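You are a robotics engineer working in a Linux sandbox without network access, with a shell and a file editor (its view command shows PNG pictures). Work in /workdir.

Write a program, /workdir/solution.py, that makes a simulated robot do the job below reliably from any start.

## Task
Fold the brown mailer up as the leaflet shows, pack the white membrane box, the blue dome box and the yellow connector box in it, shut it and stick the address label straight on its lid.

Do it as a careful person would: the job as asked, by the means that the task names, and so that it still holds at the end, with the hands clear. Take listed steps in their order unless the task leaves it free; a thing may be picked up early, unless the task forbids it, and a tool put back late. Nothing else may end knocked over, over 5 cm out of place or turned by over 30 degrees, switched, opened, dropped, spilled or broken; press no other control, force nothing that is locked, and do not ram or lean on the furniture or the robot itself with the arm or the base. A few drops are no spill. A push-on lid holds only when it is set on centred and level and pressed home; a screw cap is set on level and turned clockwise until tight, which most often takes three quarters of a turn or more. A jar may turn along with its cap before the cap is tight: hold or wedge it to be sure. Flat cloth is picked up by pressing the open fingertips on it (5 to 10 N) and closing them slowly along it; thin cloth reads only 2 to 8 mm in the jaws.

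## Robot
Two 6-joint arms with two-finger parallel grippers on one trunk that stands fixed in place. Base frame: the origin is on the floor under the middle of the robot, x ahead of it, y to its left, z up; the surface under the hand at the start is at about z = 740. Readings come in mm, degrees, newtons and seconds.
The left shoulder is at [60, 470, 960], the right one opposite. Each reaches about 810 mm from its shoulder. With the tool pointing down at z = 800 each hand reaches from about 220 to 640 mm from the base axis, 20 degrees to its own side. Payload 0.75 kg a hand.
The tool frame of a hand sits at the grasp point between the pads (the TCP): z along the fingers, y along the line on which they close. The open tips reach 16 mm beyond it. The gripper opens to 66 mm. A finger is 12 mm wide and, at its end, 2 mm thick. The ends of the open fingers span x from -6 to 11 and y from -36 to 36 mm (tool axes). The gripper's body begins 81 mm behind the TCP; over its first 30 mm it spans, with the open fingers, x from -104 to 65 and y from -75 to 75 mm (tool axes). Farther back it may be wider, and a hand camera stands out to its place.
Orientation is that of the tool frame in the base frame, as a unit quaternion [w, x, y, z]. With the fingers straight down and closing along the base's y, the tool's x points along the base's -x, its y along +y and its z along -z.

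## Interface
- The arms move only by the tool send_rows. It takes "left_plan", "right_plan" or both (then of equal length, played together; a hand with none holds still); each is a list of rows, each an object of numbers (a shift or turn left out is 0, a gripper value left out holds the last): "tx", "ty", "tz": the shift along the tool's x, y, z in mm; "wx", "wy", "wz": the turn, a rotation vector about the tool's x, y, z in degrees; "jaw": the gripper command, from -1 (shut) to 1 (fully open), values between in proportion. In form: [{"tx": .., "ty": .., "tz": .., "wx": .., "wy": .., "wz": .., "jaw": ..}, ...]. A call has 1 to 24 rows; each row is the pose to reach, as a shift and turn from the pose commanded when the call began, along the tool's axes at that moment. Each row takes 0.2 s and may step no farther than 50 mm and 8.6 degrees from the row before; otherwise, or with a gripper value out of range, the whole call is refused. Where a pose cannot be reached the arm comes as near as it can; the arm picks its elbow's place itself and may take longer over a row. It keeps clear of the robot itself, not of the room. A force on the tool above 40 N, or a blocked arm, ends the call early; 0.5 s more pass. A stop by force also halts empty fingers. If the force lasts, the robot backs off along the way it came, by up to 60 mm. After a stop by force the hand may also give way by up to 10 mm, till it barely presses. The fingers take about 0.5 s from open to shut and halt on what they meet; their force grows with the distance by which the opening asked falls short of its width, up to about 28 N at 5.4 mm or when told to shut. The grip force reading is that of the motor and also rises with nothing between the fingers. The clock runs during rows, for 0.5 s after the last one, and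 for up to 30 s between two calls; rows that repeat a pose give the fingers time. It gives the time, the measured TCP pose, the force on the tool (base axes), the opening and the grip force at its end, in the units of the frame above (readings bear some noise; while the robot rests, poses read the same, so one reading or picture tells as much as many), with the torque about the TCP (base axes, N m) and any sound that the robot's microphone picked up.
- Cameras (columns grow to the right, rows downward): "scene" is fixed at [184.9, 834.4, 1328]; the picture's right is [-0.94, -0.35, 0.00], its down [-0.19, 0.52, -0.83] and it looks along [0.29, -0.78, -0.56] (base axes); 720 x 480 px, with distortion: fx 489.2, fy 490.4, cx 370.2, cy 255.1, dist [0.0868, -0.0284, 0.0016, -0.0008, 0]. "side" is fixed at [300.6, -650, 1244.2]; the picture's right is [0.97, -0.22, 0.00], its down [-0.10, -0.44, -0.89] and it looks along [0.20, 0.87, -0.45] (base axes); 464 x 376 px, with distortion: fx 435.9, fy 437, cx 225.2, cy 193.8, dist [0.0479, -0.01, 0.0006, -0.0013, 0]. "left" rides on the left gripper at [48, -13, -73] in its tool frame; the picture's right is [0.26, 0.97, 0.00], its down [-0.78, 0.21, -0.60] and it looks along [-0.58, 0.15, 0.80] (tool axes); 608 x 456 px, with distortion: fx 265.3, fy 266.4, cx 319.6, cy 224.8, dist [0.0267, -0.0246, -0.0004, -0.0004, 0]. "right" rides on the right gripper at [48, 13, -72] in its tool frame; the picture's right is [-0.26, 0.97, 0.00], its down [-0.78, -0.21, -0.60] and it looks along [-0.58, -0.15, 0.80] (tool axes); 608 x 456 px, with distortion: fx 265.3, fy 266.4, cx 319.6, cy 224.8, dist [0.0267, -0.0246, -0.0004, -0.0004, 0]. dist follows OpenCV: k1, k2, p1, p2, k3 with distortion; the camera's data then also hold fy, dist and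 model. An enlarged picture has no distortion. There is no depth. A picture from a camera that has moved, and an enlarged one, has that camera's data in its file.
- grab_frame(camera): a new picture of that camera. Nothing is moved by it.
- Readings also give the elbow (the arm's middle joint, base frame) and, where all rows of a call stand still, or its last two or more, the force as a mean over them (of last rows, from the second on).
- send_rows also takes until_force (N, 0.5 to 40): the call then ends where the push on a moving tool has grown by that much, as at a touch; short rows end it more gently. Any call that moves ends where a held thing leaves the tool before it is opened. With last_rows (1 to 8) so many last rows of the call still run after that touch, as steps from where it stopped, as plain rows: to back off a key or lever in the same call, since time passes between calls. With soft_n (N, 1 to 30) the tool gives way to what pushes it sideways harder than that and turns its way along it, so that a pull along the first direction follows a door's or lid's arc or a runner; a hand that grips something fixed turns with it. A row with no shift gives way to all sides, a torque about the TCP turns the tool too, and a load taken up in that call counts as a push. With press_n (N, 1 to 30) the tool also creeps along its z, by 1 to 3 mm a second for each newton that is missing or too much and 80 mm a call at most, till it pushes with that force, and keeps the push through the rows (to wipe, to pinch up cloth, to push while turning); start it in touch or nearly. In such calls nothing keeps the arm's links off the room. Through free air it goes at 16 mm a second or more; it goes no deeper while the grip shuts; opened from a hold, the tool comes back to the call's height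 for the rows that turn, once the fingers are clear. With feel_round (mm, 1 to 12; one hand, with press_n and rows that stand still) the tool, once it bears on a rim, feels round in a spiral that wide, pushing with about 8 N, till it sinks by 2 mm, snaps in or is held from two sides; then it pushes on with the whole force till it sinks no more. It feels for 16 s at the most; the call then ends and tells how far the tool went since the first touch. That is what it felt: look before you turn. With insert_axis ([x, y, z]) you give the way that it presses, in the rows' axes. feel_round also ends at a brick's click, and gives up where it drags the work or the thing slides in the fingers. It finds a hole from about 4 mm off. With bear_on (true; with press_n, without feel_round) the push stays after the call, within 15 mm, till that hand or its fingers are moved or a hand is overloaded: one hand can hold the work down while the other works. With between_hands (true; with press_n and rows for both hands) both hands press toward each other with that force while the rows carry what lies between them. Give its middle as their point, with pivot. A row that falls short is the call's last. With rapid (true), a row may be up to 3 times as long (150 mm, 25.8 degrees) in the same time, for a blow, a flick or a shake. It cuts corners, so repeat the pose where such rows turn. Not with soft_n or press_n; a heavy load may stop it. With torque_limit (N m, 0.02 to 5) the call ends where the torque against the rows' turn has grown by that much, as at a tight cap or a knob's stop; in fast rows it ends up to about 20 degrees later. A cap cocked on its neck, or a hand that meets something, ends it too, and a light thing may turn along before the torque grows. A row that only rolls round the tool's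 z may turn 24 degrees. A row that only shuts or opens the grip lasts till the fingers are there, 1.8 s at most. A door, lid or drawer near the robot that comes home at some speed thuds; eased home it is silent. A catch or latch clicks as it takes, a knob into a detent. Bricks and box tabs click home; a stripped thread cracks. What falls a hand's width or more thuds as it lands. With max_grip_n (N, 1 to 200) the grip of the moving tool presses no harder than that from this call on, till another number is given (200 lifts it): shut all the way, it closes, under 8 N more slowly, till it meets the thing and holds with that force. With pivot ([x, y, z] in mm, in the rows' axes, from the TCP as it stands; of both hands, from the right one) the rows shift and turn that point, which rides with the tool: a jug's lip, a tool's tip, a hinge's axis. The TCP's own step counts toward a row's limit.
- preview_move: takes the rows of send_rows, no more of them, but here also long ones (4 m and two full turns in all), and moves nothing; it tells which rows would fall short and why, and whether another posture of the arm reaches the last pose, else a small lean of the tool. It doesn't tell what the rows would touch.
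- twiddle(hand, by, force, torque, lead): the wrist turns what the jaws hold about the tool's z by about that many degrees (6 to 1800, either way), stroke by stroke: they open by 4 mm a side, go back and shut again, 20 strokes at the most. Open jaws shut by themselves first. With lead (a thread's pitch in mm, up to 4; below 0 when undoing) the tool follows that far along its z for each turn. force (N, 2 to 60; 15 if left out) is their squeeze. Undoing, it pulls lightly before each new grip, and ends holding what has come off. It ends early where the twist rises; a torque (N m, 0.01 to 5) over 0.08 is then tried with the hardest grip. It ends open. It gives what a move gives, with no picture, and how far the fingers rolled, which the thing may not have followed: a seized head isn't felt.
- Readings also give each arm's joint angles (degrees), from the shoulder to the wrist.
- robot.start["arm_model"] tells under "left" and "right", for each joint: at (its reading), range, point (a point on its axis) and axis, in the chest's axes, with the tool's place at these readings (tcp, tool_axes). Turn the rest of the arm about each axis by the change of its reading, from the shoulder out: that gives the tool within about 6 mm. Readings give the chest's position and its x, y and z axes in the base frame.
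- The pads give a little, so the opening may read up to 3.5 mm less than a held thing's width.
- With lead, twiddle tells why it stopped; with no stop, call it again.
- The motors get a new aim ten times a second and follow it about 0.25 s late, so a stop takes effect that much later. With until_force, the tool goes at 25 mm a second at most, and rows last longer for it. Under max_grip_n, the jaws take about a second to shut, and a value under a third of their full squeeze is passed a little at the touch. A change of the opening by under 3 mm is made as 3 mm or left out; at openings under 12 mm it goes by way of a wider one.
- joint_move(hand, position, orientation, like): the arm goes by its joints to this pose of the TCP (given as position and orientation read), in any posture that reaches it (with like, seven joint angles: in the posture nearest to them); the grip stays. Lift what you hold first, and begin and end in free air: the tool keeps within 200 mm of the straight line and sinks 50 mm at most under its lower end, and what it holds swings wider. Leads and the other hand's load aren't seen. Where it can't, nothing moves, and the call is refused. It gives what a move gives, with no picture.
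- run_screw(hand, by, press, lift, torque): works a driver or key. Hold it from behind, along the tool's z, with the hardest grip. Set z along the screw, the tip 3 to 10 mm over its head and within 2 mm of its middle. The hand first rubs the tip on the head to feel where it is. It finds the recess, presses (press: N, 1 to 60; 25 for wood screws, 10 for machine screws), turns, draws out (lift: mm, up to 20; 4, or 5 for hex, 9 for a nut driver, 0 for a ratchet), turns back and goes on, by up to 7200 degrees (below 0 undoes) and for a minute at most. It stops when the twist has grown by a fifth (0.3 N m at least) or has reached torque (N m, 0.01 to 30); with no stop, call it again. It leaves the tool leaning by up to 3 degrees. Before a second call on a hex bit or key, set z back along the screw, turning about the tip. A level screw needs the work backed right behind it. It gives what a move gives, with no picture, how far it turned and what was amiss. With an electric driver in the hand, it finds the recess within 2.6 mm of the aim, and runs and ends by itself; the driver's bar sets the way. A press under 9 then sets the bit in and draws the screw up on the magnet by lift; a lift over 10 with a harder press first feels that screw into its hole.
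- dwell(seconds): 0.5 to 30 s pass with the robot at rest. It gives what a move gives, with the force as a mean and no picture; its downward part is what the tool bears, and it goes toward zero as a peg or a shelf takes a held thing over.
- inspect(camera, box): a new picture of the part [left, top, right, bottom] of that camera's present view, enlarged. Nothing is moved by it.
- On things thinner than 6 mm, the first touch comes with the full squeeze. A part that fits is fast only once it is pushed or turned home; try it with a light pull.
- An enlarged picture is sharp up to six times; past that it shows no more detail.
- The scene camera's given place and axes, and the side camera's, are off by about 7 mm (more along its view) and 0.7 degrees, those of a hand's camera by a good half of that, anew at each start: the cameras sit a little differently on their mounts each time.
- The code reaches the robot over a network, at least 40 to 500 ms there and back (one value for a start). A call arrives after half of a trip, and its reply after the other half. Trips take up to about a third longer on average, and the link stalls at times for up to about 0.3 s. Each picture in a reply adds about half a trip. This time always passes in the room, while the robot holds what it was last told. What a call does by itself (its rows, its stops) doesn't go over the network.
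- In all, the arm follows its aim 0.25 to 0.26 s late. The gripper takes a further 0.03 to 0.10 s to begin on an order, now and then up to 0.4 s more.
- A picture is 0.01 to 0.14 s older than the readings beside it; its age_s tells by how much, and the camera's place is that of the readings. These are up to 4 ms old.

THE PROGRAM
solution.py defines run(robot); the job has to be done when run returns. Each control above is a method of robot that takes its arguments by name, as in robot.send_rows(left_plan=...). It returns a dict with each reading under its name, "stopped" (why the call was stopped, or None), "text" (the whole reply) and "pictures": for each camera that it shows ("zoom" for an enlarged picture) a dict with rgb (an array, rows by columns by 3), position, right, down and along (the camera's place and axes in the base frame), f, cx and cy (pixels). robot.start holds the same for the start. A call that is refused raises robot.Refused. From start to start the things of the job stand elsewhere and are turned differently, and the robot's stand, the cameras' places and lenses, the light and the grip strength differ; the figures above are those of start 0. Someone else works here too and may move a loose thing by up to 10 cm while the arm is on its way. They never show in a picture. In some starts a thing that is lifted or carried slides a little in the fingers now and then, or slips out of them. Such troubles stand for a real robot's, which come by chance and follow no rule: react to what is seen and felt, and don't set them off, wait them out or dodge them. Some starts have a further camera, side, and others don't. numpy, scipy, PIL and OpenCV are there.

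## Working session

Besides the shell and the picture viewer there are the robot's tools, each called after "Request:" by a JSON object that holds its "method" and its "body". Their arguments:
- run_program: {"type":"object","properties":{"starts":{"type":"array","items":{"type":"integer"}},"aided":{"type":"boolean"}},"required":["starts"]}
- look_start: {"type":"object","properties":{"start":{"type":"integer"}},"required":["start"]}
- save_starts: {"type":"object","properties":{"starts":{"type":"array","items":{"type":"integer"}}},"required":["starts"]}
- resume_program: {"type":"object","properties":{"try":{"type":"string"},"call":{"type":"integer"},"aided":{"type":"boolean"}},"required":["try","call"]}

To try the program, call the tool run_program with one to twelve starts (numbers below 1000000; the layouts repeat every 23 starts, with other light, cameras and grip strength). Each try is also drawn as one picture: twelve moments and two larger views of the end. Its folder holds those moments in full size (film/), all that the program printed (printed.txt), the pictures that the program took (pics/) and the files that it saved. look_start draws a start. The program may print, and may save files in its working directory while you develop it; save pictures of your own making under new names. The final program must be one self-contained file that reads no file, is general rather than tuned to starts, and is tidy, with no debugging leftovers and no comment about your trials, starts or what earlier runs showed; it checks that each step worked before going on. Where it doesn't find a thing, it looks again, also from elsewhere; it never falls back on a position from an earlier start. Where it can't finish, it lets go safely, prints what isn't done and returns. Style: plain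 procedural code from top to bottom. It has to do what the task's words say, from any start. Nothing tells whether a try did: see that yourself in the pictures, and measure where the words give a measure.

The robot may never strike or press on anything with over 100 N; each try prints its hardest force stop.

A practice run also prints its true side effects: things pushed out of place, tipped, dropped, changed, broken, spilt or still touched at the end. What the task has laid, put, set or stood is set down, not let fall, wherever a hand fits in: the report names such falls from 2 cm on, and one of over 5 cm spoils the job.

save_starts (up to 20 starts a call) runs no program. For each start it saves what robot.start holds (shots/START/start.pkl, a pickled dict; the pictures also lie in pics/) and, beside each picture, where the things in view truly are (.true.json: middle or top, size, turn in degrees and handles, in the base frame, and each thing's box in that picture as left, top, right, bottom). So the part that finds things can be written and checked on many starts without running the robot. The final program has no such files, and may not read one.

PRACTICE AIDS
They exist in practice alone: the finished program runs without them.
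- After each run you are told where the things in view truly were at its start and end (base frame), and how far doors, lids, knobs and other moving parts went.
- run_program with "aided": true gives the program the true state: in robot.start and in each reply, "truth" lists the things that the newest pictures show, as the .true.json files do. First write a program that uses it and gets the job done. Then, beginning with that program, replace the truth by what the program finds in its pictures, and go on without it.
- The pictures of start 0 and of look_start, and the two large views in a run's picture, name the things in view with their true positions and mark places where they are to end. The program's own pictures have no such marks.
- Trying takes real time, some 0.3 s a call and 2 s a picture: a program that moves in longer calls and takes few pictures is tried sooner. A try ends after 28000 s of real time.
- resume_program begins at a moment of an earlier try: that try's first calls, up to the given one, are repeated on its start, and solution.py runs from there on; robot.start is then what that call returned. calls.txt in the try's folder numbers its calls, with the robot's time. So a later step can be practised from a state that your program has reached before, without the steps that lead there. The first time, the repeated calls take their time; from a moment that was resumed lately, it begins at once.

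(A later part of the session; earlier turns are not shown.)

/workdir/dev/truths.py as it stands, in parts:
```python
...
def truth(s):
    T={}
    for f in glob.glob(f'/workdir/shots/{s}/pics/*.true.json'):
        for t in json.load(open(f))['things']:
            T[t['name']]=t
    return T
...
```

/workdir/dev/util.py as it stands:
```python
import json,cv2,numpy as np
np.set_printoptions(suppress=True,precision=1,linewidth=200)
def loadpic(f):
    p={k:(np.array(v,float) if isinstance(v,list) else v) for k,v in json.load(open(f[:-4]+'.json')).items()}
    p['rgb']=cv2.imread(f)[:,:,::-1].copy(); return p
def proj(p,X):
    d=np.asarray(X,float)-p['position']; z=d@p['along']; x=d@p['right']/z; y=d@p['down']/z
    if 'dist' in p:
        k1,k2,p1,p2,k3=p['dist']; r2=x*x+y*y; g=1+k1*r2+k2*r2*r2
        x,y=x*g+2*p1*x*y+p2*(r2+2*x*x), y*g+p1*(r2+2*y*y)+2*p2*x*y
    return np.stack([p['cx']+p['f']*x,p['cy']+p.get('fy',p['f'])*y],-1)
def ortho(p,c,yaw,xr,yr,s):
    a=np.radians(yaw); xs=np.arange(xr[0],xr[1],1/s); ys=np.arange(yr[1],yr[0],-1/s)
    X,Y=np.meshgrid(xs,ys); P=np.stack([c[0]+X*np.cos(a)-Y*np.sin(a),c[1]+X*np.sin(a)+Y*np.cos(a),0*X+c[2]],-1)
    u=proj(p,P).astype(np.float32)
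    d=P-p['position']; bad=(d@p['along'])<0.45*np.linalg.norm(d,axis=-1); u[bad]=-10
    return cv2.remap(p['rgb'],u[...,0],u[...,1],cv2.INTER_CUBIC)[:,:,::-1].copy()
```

```bash
cd /workdir; ls dev runs; cat dev/kin.py dev/arm.py dev/lab.py
```

```text
dev:
__pycache__
arm.py
dry.py
flatfit.py
geo.py
kin.py
lab.py
last.sh
sheet.py
truths.py
util.py

runs:
003_start0
004_start1
005_start14
006_start12
006_start14
006_start18
007_start12
008_start12
009_start12
010_start12
011_start12
012_start12
import numpy as np
from scipy.spatial.transform import Rotation as Rot
SHOULDER={'left':np.array([60.,470,960]),'right':np.array([60.,-470,960])}
SIDE={'left':-1,'right':1}
def rot(axis,deg):
    axis={'x':[1,0,0],'y':[0,1,0],'z':[0,0,1]}[axis] if isinstance(axis,str) else axis
    return Rot.from_rotvec(np.radians(deg)*np.asarray(axis,float)/np.linalg.norm(axis)).as_matrix()
def rv(R): return Rot.from_matrix(R).as_rotvec(degrees=True)
def unrv(v): return Rot.from_rotvec(v,degrees=True).as_matrix()
def pose(p,R):
    T=np.eye(4);T[:3,:3]=R;T[:3,3]=p;return T
TOOL0=rot('y',90)
UP=np.hypot(59.55,300); UA=np.degrees(np.arctan2(59.55,300))
def fk(h,q):
    s=SIDE[h]; R=rot('z',s*q[0])@rot('y',q[1]); p=SHOULDER[h]+R@[59.55,0,300]
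    R=R@rot('y',q[2]-90); p=p+R@[300,0,0]
    R=R@rot('x',s*q[3])@rot('y',q[4])@rot('x',s*q[5])
    return pose(p+R@[199.8,0,0],R@TOOL0)
def ik(h,T,near=None):
    s=SIDE[h]; w=T[:3,3]-199.8*T[:3,2]-SHOULDER[h]
    a=np.degrees(np.arctan2(w[1],w[0])); d=min(np.linalg.norm(w),UP+300-1e-6)
    lean=np.degrees(np.arctan2(np.hypot(w[0],w[1]),w[2]))
    q1=lean-np.degrees(np.arccos((UP*UP+d*d-9e4)/(2*UP*d)))-UA
    q2=180-np.degrees(np.arccos((UP*UP+9e4-d*d)/(600*UP)))+UA
    W=(rot('z',a)@rot('y',q1+q2-90)).T@T[:3,:3]@TOOL0.T
    e=Rot.from_matrix(W).as_euler('XYX',degrees=True)
    q=np.array([s*a,q1,q2,s*e[0],e[1],s*e[2]])
    if near is not None:
        for i in (3,5): q[i]=near[i]+(q[i]-near[i]+180)%360-180
    return q
def read(r,h):
    o=r[h+'_orientation']; return pose(r[h+'_position'],Rot.from_quat([*o[1:],o[0]]).as_matrix())
def joints(r,h): return np.delete(np.array(r[h+'_joint angles']),2)
def down(spin=0,tilt=0,az=0):
    "fingers down, turned by spin about the vertical, then leant so that they point toward az"
    return rot([np.sin(np.radians(az)),-np.cos(np.radians(az)),0],tilt)@rot('z',spin)@rot('y',180)
def quat(R):
    q=Rot.from_matrix(R).as_quat(); return [float(v) for v in (q[3],*q[:3])]
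def mix(A,B,f):
    return pose(A[:3,3]+f*(B[:3,3]-A[:3,3]),A[:3,:3]@unrv(f*rv(A[:3,:3].T@B[:3,:3])))
def row(C,T,jaw=None):
    D=np.linalg.inv(C)@T
    r=dict(zip(('tx','ty','tz','wx','wy','wz'),map(float,[*D[:3,3],*rv(D[:3,:3])])))
    if jaw is not None: r['jaw']=float(jaw)
    return r
from kin import *
HANDS=('left','right')
TIP=pose([4,0,16.5],np.eye(3)); UNTIP=np.linalg.inv(TIP)
DRAG=np.array([.12,.75,.52,.25,.3,.15])
S={'off':{h:np.zeros(6) for h in HANDS},'cmd':{},'goal':{},'way':{h:np.zeros(6) for h in HANDS},'bias':{h:np.zeros(6) for h in HANDS},'sounds':[],'push':{h:np.zeros(3) for h in HANDS}}
STIFF=np.array([43,265,227,78,37,10.4])
def sag(q):
    u,f=np.sin(np.radians(q[1]+UA)),np.sin(np.radians(q[1]+q[2]))
    return np.array([0,.75*u+.55*f,.6*f,0,0,0])
def lever(h,q):
    p=(fk(h,q)@TIP)[:3,3]
    return np.array([(fk(h,q+d)@TIP)[:3,3]-p for d in np.eye(6)*.01])/np.radians(10)
def tip(h):
    q=joints(S['r'],h); F=fk(h,q)
    T=fk(h,q+S['off'][h]); T[:3,3]+=np.array(S['r'][h+'_position'])-F[:3,3]
    return T@TIP
def jump(h,T):
    C=fk(h,ik(h,T@UNTIP)-S['off'][h]-sag(ik(h,T@UNTIP)))
    S['r']=S['robot'].joint_move(hand=h,position=list(C[:3,3]),orientation=quat(C[:3,:3]))
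    S['cmd'][h]=C; S['goal'][h]=T
def span(A,B,speed,turn):
    return max(np.linalg.norm(B[:3,3]-A[:3,3])/speed,np.linalg.norm(rv(A[:3,:3].T@B[:3,:3]))/turn)
def play(paths,jaws={},push={},**kw):
    n=max(len(p) for p in paths.values()); cmds={}
    for h,path in paths.items():
        path=path+[path[-1]]*(n-len(path)); q=joints(S['r'],h); cmds[h]=[]; way=S['way'][h]
        F0=S['push'][h]; F1=S['push'][h]=np.array(push.get(h,F0),float)
        for k,T in enumerate(path):
            qn=ik(h,T@UNTIP,q)-S['off'][h]
            way=np.clip(way+(qn-q)/.12,-1,1); q=qn
            cmds[h].append(fk(h,q-sag(q)+DRAG*way+np.degrees(lever(h,q)@(F0+(F1-F0)*(k+1)/n)/STIFF)))
        S['way'][h]=way; S['goal'][h]=path[-1]
    for i in range(0,n,24):
        plans={}; far=False
        for h in cmds:
            part=cmds[h][i:i+24]
            plans[h+'_plan']=[row(S['cmd'][h],C,jaws[h]/33-1 if h in jaws else None) for C in part]
            far|=max(span(A,B,49,8.5) for A,B in zip([S['cmd'][h]]+part,part))>1
            S['cmd'][h]=part[-1]
        S['r']=S['robot'].send_rows(**plans,**kw,**({'rapid':True} if far else {}))
        hook()
def hook(): pass
def move(speed=200,turn=60,jaws={},push={},**goals):
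    goals={h:[S['goal'][h]]+(list(g) if isinstance(g,list) else [g]) for h,g in goals.items()}
    times={h:np.cumsum([0]+[span(A,B,speed,turn)+1e-6 for A,B in zip(g,g[1:])]) for h,g in goals.items()}
    n=int(np.ceil(max(t[-1] for t in times.values())/.2)); paths={}
    for h,g in goals.items():
        at=np.interp(np.arange(1,n+1)/n*times[h][-1],times[h],np.arange(len(g)))
        paths[h]=[mix(g[min(int(a),len(g)-2)],g[min(int(a),len(g)-2)+1],a-min(int(a),len(g)-2)) for a in at]
    play(paths,jaws,push)
import arm,pickle,time
from arm import *
from util import proj
np.set_printoptions(suppress=True,precision=1,linewidth=220,floatmode='fixed')
OUT=open('out.txt','w')
def log(*a): print(*a,file=OUT,flush=True)
def thing(n): 
    for t in S['r']['truth']:
        if t['name']==n: return t
def trueM():
    m=thing('brown mailer'); return pose([*m['centre'][:2],740],rot('z',m['yaw']))
def angles():
    return ' '.join(sorted(''.join(w[0] for w in t['name'].split()[2:])+'=%.0f'%t['now'] for t in S['r']['truth'] if 'now' in t and abs(t['now'])>.5))
def state(tag=''):
    r=S['r']; m=thing('brown mailer'); I=np.linalg.inv(S['M'])
    extra=[f'{k}: {v}' for k,v in r.items() if not k.startswith(('left_','right_','chest','left joints','right joints')) and k not in('t','text','pictures','truth','arm_model') and v]
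    log('%.0f'%r['t'],tag,*[f"{h[0]}{(I@tip(h))[:3,3]}e{(I@tip(h))[:3,3]-(I@S['goal'][h])[:3,3]}F{[round(f) for f in r.get(h+'_contact_force',[])]}" for h in HANDS],m and (m['centre'],m['yaw'],m['tilt']),angles(),*extra)
def zoom(cam,X,w):
    p=S['cams'][cam]; u=proj(p,X); H,W=p['rgb'].shape[:2]; k=w*p['f']/np.linalg.norm(X-p['position'])
    r=S['robot'].inspect(camera=cam,box=[max(0,int(u[0]-k)),max(0,int(u[1]-k*H/W)),min(W,int(u[0]+k)),min(H,int(u[1]+k*H/W))])
    S['r']['truth']=r['truth']
def W(x,y,z): return (S['M']@[x,y,z,1])[:3]
def P(x,y,z,spin=0,tilt=0,az=0,fy=0):
    R=S['M'][:3,:3]@down(spin,tilt,az); return pose(W(x,y,z)-fy*R[:,1],R)
OFFS={12:{'left':[0.23,-0.21,0.01,-0.18,0.48,3.49],'right':[1.44,0.20,-0.29,-2.36,-1.22,-2.68]}}
def begin(robot,s):
    S['robot']=robot;S['r']=robot.start;S['cams']=pickle.load(open(f'/workdir/shots/{s}/start.pkl','rb'))['pictures']
    S['off']={h:np.array(v) for h,v in OFFS[s].items()}; S['M']=trueM()
    for h in HANDS: jump(h,tip(h))
    arm.hook=state
def V(x,y,z): return S['M'][:3,:3]@[x,y,z]
def cs(a): return np.cos(np.radians(a))
def sn(a): return np.sin(np.radians(a))
```

```bash
cd /workdir; cat solution.py; cat dev/geo.py dev/dry.py dev/last.sh dev/flatfit.py dev/util.py dev/truths.py dev/sheet.py
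```

```text
import sys
sys.path.insert(0,'/workdir/dev')
from lab import *
def run(robot):
    begin(robot,12)
    L=lambda z:P(-45,25,z,0,40,0)
    R=lambda y,z,t=20:P(55,y,z,180,t,90,33)
    move(left=L(30),right=R(-106,30),jaws={'left':40})
    move(left=L(6),right=R(-104,6),speed=50)
    move(left=L(5),push={'left':[0,0,-22]})
    L0=L(5)
    for t,N in ((20,6),(20,10)):
        S['M']=trueM()
        log('tilt',t,N)
        move(left=L0,right=[R(-106,15,t),R(-102,0,t)],push={'right':V(0,0,0),'left':[0,0,-22]},speed=50)
        move(right=R(-102,-2,t),push={'right':V(0,0,-3)},speed=50)
        move(left=L0,right=R(-97.5,-2,t),push={'right':V(0,N,-3),'left':V(0,-N/2,-22)},speed=10)
        for a in (0,2,4,8,14,20):
            move(right=R(-48.5-49*cs(a),49*sn(a),t),speed=20,push={'right':V(0,N*cs(a),-N*sn(a))})
    for a in (30,40): move(right=R(-48.5-49*cs(a),49*sn(a)),speed=30,push={'right':V(0,N*cs(a)+2*sn(a),2*cs(a)-N*sn(a))})
    zoom('scene',W(0,-50,20),130)
    move(left=L0,right=R(-105,30),push={'right':V(0,0,0),'left':[0,0,-22]},speed=50)
    S['M']=trueM()
    move(right=[R(-105,2),R(-90,2)],speed=50)
    def A(a,r=38): return R(-48.5-r*cs(a)-1.5*sn(a),1.5+r*sn(a)-1.5*cs(a))
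    move(right=[A(a) for a in (30,45,60)],speed=50)
    move(right=[A(a,47) for a in (45,25)],speed=50)
    for top in (90,110,130,150):
        move(right=[A(a) for a in range(top-50,top+1,10)],speed=50)
        if top==130: zoom('scene',W(0,-50,20),130)
        move(right=[A(a) for a in range(top,top-61,-10)],speed=50)
"offline clearance model"
from kin import *
from scipy.spatial import ConvexHull
import itertools
def box(x,y,z): return np.array(list(itertools.product(x,y,z)),float)
def hull(V,step=8):
    H=ConvexHull(V); pts=[]
    for s in H.simplices:
        a,b,c=V[s]; n=int(max(np.linalg.norm(a-b),np.linalg.norm(a-c),np.linalg.norm(b-c))/step)+1
        pts+=[a+(b-a)*i/n+(c-a)*j/n for i in range(n+1) for j in range(n+1-i)]
    pts=np.array(pts); _,i=np.unique(np.round(pts/step*1.3),axis=0,return_index=True)
    return dict(V=V,eq=np.unique(H.equations.round(5),axis=0),pts=np.r_[V,pts[i]],tri=H.simplices)
FING={s:hull(np.r_[box((-1,9),(0,2*s),(16.5,)),box((-20,29),(3*s,27*s),(-50,)),box((-18,18),(5*s,27*s),(-72,))],5) for s in (1,-1)}
BODY={'rail':hull(np.r_[box((-25,20),(-75,75),(-72,-96)),box((35,),(-20,20),(-92,-96))]),'motor':hull(box((-38,18),(-17,17),(-96,-132))),
 'd405':hull(np.r_[box((-105,),(-23,23),(-95,)),box((-114,),(-23,23),(-117,)),box((-70,),(-23,23),(-135,)),box((-40,),(-15,15),(-112,-132))]),'wrist':hull(box((-32,28),(-30,30),(-132,-222)),12)}
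CAM={h:hull(box((47,67),(s*3,s*23),(-72,-94))) for h,s in SIDE.items()}
FORE=hull(box((0,320),(-32,32),(-22,22)),20)
def parts(h,q,w):
    T=fk(h,q); P={k:(v,T) for k,v in BODY.items()}; P['cam']=(CAM[h],T)
    for s in (1,-1): P['f%+d'%s]=(FING[s],T@pose([0,s*w/2,0],np.eye(3)))
    R=rot('z',SIDE[h]*q[0])@rot('y',q[1]); P['fore']=(FORE,pose(SHOULDER[h]+R@[59.55,0,300],R@rot('y',q[2]-90)))
    return P
def d1(a,b):
    D=np.linalg.inv(b[1])@a[1]; p=a[0]['pts']@D[:3,:3].T+D[:3,3]; e=b[0]['eq']
    return (p@e[:,:3].T+e[:,3]).max(1).min()
def gap(A,B):
    best=(1e9,'','')
    for n,a in A.items():
        ca=a[1][:3,:3]@a[0]['V'].mean(0)+a[1][:3,3]; ra=np.linalg.norm(a[0]['V']-a[0]['V'].mean(0),axis=1).max()
        for m,b in B.items():
            cb=b[1][:3,:3]@b[0]['V'].mean(0)+b[1][:3,3]; rb=np.linalg.norm(b[0]['V']-b[0]['V'].mean(0),axis=1).max()
            if np.linalg.norm(ca-cb)-ra-rb>min(best[0],60): continue
            d=d1(a,b) if rb>300 else min(d1(a,b),d1(b,a))
            if d<best[0]: best=(d,n,m)
    return best
PLAT={'platform':(hull(box((-300,170),(-600,600),(795,833)),400),np.eye(4))}
TABLE={'table':(hull(box((200,900),(-600,600),(700,740)),400),np.eye(4))}
def report(qs,ws,extra={}):
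    P={h:parts(h,qs[h],ws[h]) for h in qs}; out=[]
    if len(P)==2: out.append(('hands',*gap(P['left'],P['right'])))
    for h in P:
        out.append((h,*gap(P[h],PLAT))); out.append((h,*gap({k:v for k,v in P[h].items() if k[0:2] not in('f+','f-')},{**TABLE,**extra})))
        q=qs[h]; out.append((h,min(70-q[1],q[2]-11,175-abs(q[3]),126-q[4],abs(q[4]),175-abs(q[5]))*2,'joint',str(q.round())))
    return out
"dry run of solution.py on a perfect robot: clearances and limits only"
import sys,os,pickle
sys.path[:0]=['/workdir/dev','/workdir']; os.chdir('/workdir/tmp')
from geo import *
import truths
s=int(sys.argv[1])
class Fake:
    def __init__(self):
        self.start=pickle.load(open(f'/workdir/shots/{s}/start.pkl','rb')); self.start['truth']=list(truths.truth(s).values())
        self.q={h:joints(self.start,h) for h in SIDE}; self.c={h:fk(h,self.q[h]) for h in SIDE}; self.w={h:66 for h in SIDE}; self.t=0;self.n=0
    def rep(self):
        r={'t':self.t,'truth':self.start['truth'],'stopped':None,'text':''}
        for h in SIDE:
            r[h+'_joint angles']=list(np.insert(self.q[h],2,0)); r[h+'_position']=fk(h,self.q[h])[:3,3]; r[h+'_gripper_width']=self.w[h]
        return r
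    def check(self,W):
        import traceback
        ln=[f.lineno for f in traceback.extract_stack() if 'solution' in f.filename]
        bad=[f'{w[0]} {w[2]}-{w[3]} {w[1]:.0f}' for w in W.values() if w[1]<15]
        if bad: print('line',ln,*bad,sep=' | ')
    def joint_move(self,hand,position,orientation,**k):
        self.c[hand]=read({'h_position':position,'h_orientation':orientation},'h'); self.q[hand]=ik(hand,self.c[hand]); self.t+=2; return self.rep()
    def send_rows(self,**k):
        import arm
        H=[h for h in SIDE if h+'_plan' in k]; c0=dict(self.c); W={}; n=len(k[H[0]+'_plan'])
        for i in range(n):
            for h in H:
                r=k[h+'_plan'][i]; self.c[h]=c0[h]@pose([r['tx'],r['ty'],r['tz']],unrv([r['wx'],r['wy'],r['wz']]))
                q=ik(h,self.c[h],self.q[h]); q=q+arm.sag(q)-np.degrees(arm.lever(h,q)@arm.S['push'][h]/arm.STIFF); self.q[h]=np.clip(self.q[h],q-arm.DRAG,q+arm.DRAG)
                if 'jaw' in r: self.w[h]=33*(r['jaw']+1)
            if (n-1-i)%2==0:
              for j,w in enumerate(report({h:self.q[h]+arm.S['off'][h] for h in SIDE},self.w)):
                if j not in W or w[1]<W[j][1]: W[j]=w
        self.check(W); self.t+=.2*n+.6; return self.rep()
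    def inspect(self,**k): return self.rep()
    def grab_frame(self,**k): return self.rep()
    def dwell(self,seconds): self.t+=seconds; return self.rep()
import solution
f=Fake(); solution.run(f); print('time',round(f.t))
d=$(ls -d /workdir/runs/*/ | tail -1); cd $d; tail -n ${1:-100} out.txt; tail -5 printed.txt | cut -c1-300
python3 /workdir/dev/sheet.py /workdir/tmp/a.png ${2:-3} ${3:-500} $(ls pics/*.png | grep -v 000_ | tail -${4:-12})
from util import *
from kin import *
from scipy.optimize import least_squares
from scipy.ndimage import map_coordinates
HALF=[(0,232.6),(57,232.6),(64,231),(72,225),(76,217),(77,211),(77,191),(82,191),(82,183.5),(121,169.5),(121,139.5),(113,126),(103,112),(94,104),(88,101),(82,100),(82,97.5),(89.8,97.5),(89.8,95),(108.5,94),(133.5,78.5),(133.5,55.5),(130,51),(142,49.7),(142,45.7),(195,42.7),(195,10),(198,8),(198,-8),(195,-10),(195,-42.7),(142,-45.7),(142,-49.7),(130,-51),(133.5,-55.5),(133.5,-79.5),(108.5,-94.5),(89.8,-95.5),(89.8,-97.5),(11,-97.5),(8,-90),(0,-86.5)]
OUT=np.array(HALF+[(-x,y) for x,y in HALF[-2:0:-1]],float)
def samples(step=6):
    P=[];N=[]
    for a,b in zip(OUT,np.roll(OUT,-1,0)):
        L=np.linalg.norm(b-a)
        if L<7: continue
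        n=max(1,int((L-4)/step)); t=(b-a)/L
        for s in 2+(np.arange(n)+.5)/n*(L-4): P.append([*(a+s*t),1.0]);N.append([-t[1],t[0],0])
    for sx in (-1,1):
        for y in (-6,0,6):
            P+= [[sx*84,y,1],[sx*88.4,y,1]];N+=[[sx,0,0],[-sx,0,0]]
    return np.array(P),np.array(N)
def campose(p): return pose(p['position'],Rot.from_matrix(np.c_[p['right'],p['down'],p['along']]).as_matrix())
def withpose(p,T): return {**p,'position':T[:3,3],'right':T[:3,0],'down':T[:3,1],'along':T[:3,2]}
def brown(rgb):
    f=cv2.GaussianBlur(rgb.astype(np.float32),(0,0),0.8); s=f.sum(2)+30
    return (f[...,0]-f[...,2])/s-2*np.maximum(0,(2*f[...,1]-f[...,0]-f[...,2])/s-0.08), f.max(2)
def fit(p,M,T0=None,ranges=(45,30,20,12,6,4,3)):
    P,N=samples(); P=P@M[:3,:3].T+M[:3,3]; N=N@M[:3,:3].T
    B,V=brown(p['rgb']); dark=cv2.dilate(cv2.morphologyEx((V<55).astype(np.uint8),cv2.MORPH_OPEN,np.ones((5,5))),np.ones((5,5))).astype(np.float32)
    T0=campose(p) if T0 is None else T0; x=np.zeros(6)
    cam=lambda x: withpose(p,T0@pose(x[:3],unrv(x[3:])))
    for r in ranges:
        c=cam(x); u=proj(c,P); t=proj(c,P+np.cross(N,[0,0,1]))-u; n=np.c_[-t[:,1],t[:,0]]; n/=np.linalg.norm(n,axis=1)[:,None]; n*=np.sign(((proj(c,P+N)-u)*n).sum(1))[:,None]
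        s=np.arange(-r-2,r+2.1,.5); g=u[:,None]+s[None,:,None]*n[:,None]
        b=map_coordinates(B,[g[...,1],g[...,0]],order=1,cval=np.nan); d=map_coordinates(dark,[g[...,1],g[...,0]],order=1,cval=1)
        b[d>0.2]=np.nan
        e=np.nan_to_num(b[:,:-6]-b[:,6:],nan=0); k=e.argmax(1); dd=P-c['position']; ok=(e.max(1)>0.07)&(dd@c['along']>0.5*np.linalg.norm(dd,axis=1))
        w=np.maximum(e-0.6*e.max(1)[:,None],0)*(abs(np.arange(e.shape[1])[None]-k[:,None])<8); off=(w*s[3:-3]).sum(1)/(w.sum(1)+1e-9)
        tg=u+off[:,None]*n
        f=lambda x: np.r_[((proj(cam(x),P[ok])-tg[ok])*n[ok]).sum(1),x[:3]/15*r/6,x[3:]/6*r/6]
        res=least_squares(f,x,loss='cauchy',f_scale=r/5); x=res.x
    return campose(cam(x)),ok.sum(),np.median(abs(res.fun[:-6])) if ok.any() else 99,cam(x)
def draw(p,M):
    im=p['rgb'][:,:,::-1].copy(); P,N=samples(4); P=P@M[:3,:3].T+M[:3,3]
    for u in proj(p,P):
        if abs(u).max()<2000: cv2.circle(im,(int(u[0]*16),int(u[1]*16)),14,(0,0,255),-1,cv2.LINE_AA,4)
    return im
import json,cv2,numpy as np
np.set_printoptions(suppress=True,precision=1,linewidth=200)
def loadpic(f):
    p={k:(np.array(v,float) if isinstance(v,list) else v) for k,v in json.load(open(f[:-4]+'.json')).items()}
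    p['rgb']=cv2.imread(f)[:,:,::-1].copy(); return p
def proj(p,X):
    d=np.asarray(X,float)-p['position']; z=d@p['along']; x=d@p['right']/z; y=d@p['down']/z
    if 'dist' in p:
        k1,k2,p1,p2,k3=p['dist']; r2=x*x+y*y; g=1+k1*r2+k2*r2*r2
        x,y=x*g+2*p1*x*y+p2*(r2+2*x*x), y*g+p1*(r2+2*y*y)+2*p2*x*y
    return np.stack([p['cx']+p['f']*x,p['cy']+p.get('fy',p['f'])*y],-1)
def ortho(p,c,yaw,xr,yr,s):
    a=np.radians(yaw); xs=np.arange(xr[0],xr[1],1/s); ys=np.arange(yr[1],yr[0],-1/s)
    X,Y=np.meshgrid(xs,ys); P=np.stack([c[0]+X*np.cos(a)-Y*np.sin(a),c[1]+X*np.sin(a)+Y*np.cos(a),0*X+c[2]],-1)
    u=proj(p,P).astype(np.float32)
    d=P-p['position']; bad=(d@p['along'])<0.45*np.linalg.norm(d,axis=-1); u[bad]=-10
    return cv2.remap(p['rgb'],u[...,0],u[...,1],cv2.INTER_CUBIC)[:,:,::-1].copy()
import json,glob,pickle
def truth(s):
    T={}
    for f in glob.glob(f'/workdir/shots/{s}/pics/*.true.json'):
        for t in json.load(open(f))['things']:
            T[t['name']]=t
    return T
if __name__=='__main__':
  for s in range(40):
    T=truth(s)
    d=pickle.load(open(f'/workdir/shots/{s}/start.pkl','rb'))
    print(s,' | '.join(f"{n[:6]} {[int(x) for x in T[n]['centre']]} {[int(x) for x in T[n]['size']]} {T[n]['yaw']:.0f}" if n in T else n+' --' for n in ['brown mailer','white membrane box','blue dome box','yellow connector box','address label']))
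  for s in range(40):
    d=pickle.load(open(f'/workdir/shots/{s}/start.pkl','rb'))
    print(s,d['left_position'],d['right_position'],d['chest position'],d['pictures']['scene']['position'],d['pictures']['scene']['f'],d['pictures']['scene']['rgb'].shape,d['pictures'].get('side',{}).get('position'),d['pictures']['left']['f'])
  A={}
  for s in range(40):
    for n,t in truth(s).items(): A.setdefault(n,[]).append(s)
  for n in A: print(n,len(A[n]))
  for n,t in truth(0).items(): print(t)
import sys,cv2,numpy as np
def sheet(files,out,cols=3,w=640,labels=None):
    ims=[]
    for i,f in enumerate(files):
        im=cv2.imread(f) if isinstance(f,str) else f
        h=int(im.shape[0]*w/im.shape[1]); im=cv2.resize(im,(w,h),interpolation=cv2.INTER_AREA if w<im.shape[1] else cv2.INTER_CUBIC)
        t=labels[i] if labels else (f[-28:] if isinstance(f,str) else str(i))
        cv2.putText(im,t,(4,16),0,0.5,(0,0,0),3);cv2.putText(im,t,(4,16),0,0.5,(0,255,255),1)
        ims.append(im)
    H=max(i.shape[0] for i in ims)
    ims=[np.pad(i,((0,H-i.shape[0]),(0,0),(0,0))) for i in ims]
    while len(ims)%cols: ims.append(np.zeros_like(ims[0]))
    cv2.imwrite(out,np.vstack([np.hstack(ims[i:i+cols]) for i in range(0,len(ims),cols)]))
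if __name__=='__main__':
    sheet(sys.argv[4:],sys.argv[1],int(sys.argv[2]),int(sys.argv[3]))
```

View /workdir/start0/pics/000_scene.png

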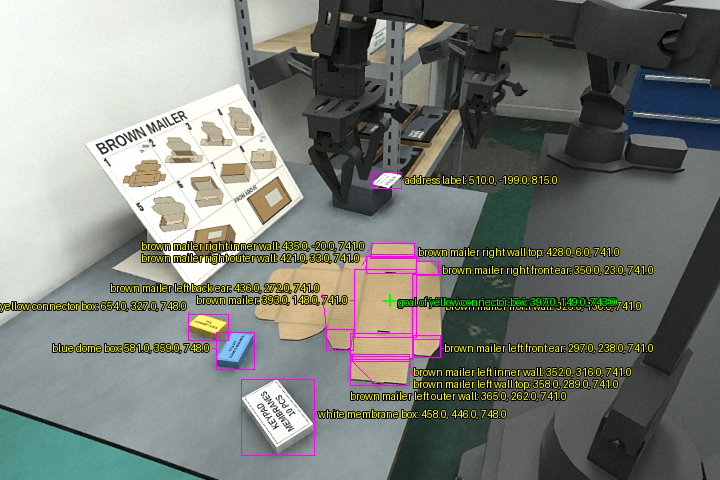

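```bash
cd /workdir; python3 -c "
import sys; sys.path.insert(0,'dev')
from truths import *
for n,t in truth(0).items(): print(t)
" | cut -c1-420; ls runs/003_start0/pics | head -40; python3 dev/sheet.py tmp/a.png 2 800 runs/003_start0/pics/001_zoom.png runs/003_start0/pics/004_zoom.png runs/003_start0/pics/009_zoom.png shots/12/pics/*scene.png
```

```text
{'name': 'brown mailer', 'centre': [393.0, 148.0, 741.0], 'size': [186.0, 97.0, 3.0], 'yaw': -76.0, 'tilt': 0, 'foot_top_z': [740.0, 743.0], 'box': [77, -35, 260, 76]}
{'name': 'white membrane box', 'centre': [458.0, 446.0, 748.0], 'size': [100.0, 56.0, 16.0], 'yaw': -32.0, 'tilt': 0, 'foot_top_z': [740.0, 756.0], 'box': [349, 105, 428, 180]}
{'name': 'brown mailer inside', 'top': [397.0, 149.0, 743.0], 'size': [142.0, 70.0], 'yaw': -76.0}
{'name': 'blue dome box', 'centre': [581.0, 359.0, 748.0], 'size': [62.0, 36.0, 16.0], 'yaw': 99.0, 'tilt': 0, 'foot_top_z': [740.0, 756.0], 'box': [291, 186, 329, 212]}
{'name': 'yellow connector box', 'centre': [654.0, 327.0, 748.0], 'size': [56.0, 30.0, 16.0], 'yaw': 177.0, 'tilt': 0, 'foot_top_z': [740.0, 756.0], 'box': [273, 212, 296, 242]}
{'name': 'address label', 'centre': [510.0, -199.0, 815.0], 'size': [76.0, 44.0, 0.0], 'yaw': -97.0, 'tilt': 0, 'foot_top_z': [815.0, 816.0]}
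{'name': 'brown mailer right front ear', 'centre': [350.0, 23.0, 741.0], 'handles': [[358.0, 9.0, 741.0]], 'moves': 'turns', 'axis': [-0.97, -0.24, 0.0], 'pivot': [343.0, 43.0, 741.0], 'now': -0.0, 'shut_open': [90.0, 0.0], 'box': [38, -69, 92, -21]}
{'name': 'brown mailer front wall', 'centre': [323.0, 130.0, 741.0], 'moves': 'turns', 'axis': [-0.24, 0.97, 0.0], 'pivot': [346.0, 136.0, 741.0], 'now': 0.0, 'shut_open': [90.0, 0.0], 'box': [69, -83, 249, -18]}
{'name': 'brown mailer right outer wall', 'centre': [421.0, 33.0, 741.0], 'moves': 'turns', 'axis': [-0.97, -0.24, 0.0], 'pivot': [416.0, 57.0, 741.0], 'now': -0.0, 'shut_open': [90.0, 0.0], 'box': [35, -33, 120, 74]}
{'name': 'brown mailer right wall top', 'centre': [428.0, 6.0, 741.0], 'moves': 'turns', 'axis': [-0.97, -0.24, 0.0], 'pivot': [427.0, 10.0, 741.0], 'now': 0.0, 'shut_open': [90.0, 0.0], 'box': [32, -25, 84, 70]}
{'name': 'brown mailer left inner wall', 'centre': [352.0, 316.0, 741.0], 'handles': [[348.0, 331.0, 741.0]], 'moves': 'turns', 'axis': [0.97, 0.24, 0.0], 'pivot': [357.0, 292.0, 741.0], 'now': 0.0, 'shut_open': [90.0, 0.0], 'box': [302, -22, 345, 74]}
{'name': 'brown mailer right inner wall', 'centre': [435.0, -20.0, 741.0], 'handles': [[439.0, -36.0, 741.0]], 'moves': 'turns', 'axis': [-0.97, -0.24, 0.0], 'pivot': [429.0, 3.0, 741.0], 'now': 0.0, 'shut_open': [90.0, 0.0], 'box': [-2, -24, 79, 72]}
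{'name': 'brown mailer left wall top', 'centre': [358.0, 289.0, 741.0], 'moves': 'turns', 'axis': [0.97, 0.24, 0.0], 'pivot': [359.0, 286.0, 741.0], 'now': 0.0, 'shut_open': [90.0, 0.0], 'box': [295, -22, 302, 74]}
{'name': 'brown mailer left outer wall', 'centre': [365.0, 262.0, 741.0], 'moves': 'turns', 'axis': [0.97, 0.24, 0.0], 'pivot': [371.0, 238.0, 741.0], 'now': -0.0, 'shut_open': [90.0, 0.0], 'box': [250, -30, 299, 77]}
{'name': 'brown mailer left back ear', 'centre': [436.0, 272.0, 741.0], 'handles': [[429.0, 287.0, 741.0]], 'moves': 'turns', 'axis': [0.97, 0.24, 0.0], 'pivot': [443.0, 253.0, 741.0], 'now': 0.0, 'shut_open': [90.0, 0.0], 'box': [257, 77, 292, 113]}
{'name': 'brown mailer left front ear', 'centre': [297.0, 238.0, 741.0], 'handles': [[297.0, 254.0, 741.0]], 'moves': 'turns', 'axis': [0.97, 0.24, 0.0], 'pivot': [300.0, 217.0, 741.0], 'now': -0.0, 'shut_open': [90.0, 0.0], 'box': [242, -84, 288, -29]}
000_left.json
000_left.png
000_right.json
000_right.png
000_scene.json
000_scene.png
000_side.json
000_side.png
001_zoom.json
001_zoom.png
002_zoom.json
002_zoom.png
003_zoom.json
003_zoom.png
004_zoom.json
004_zoom.png
005_zoom.json
005_zoom.png
006_zoom.json
006_zoom.png
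007_zoom.json
007_zoom.png
008_zoom.json
008_zoom.png
009_zoom.json
009_zoom.png
010_zoom.json
010_zoom.png
```

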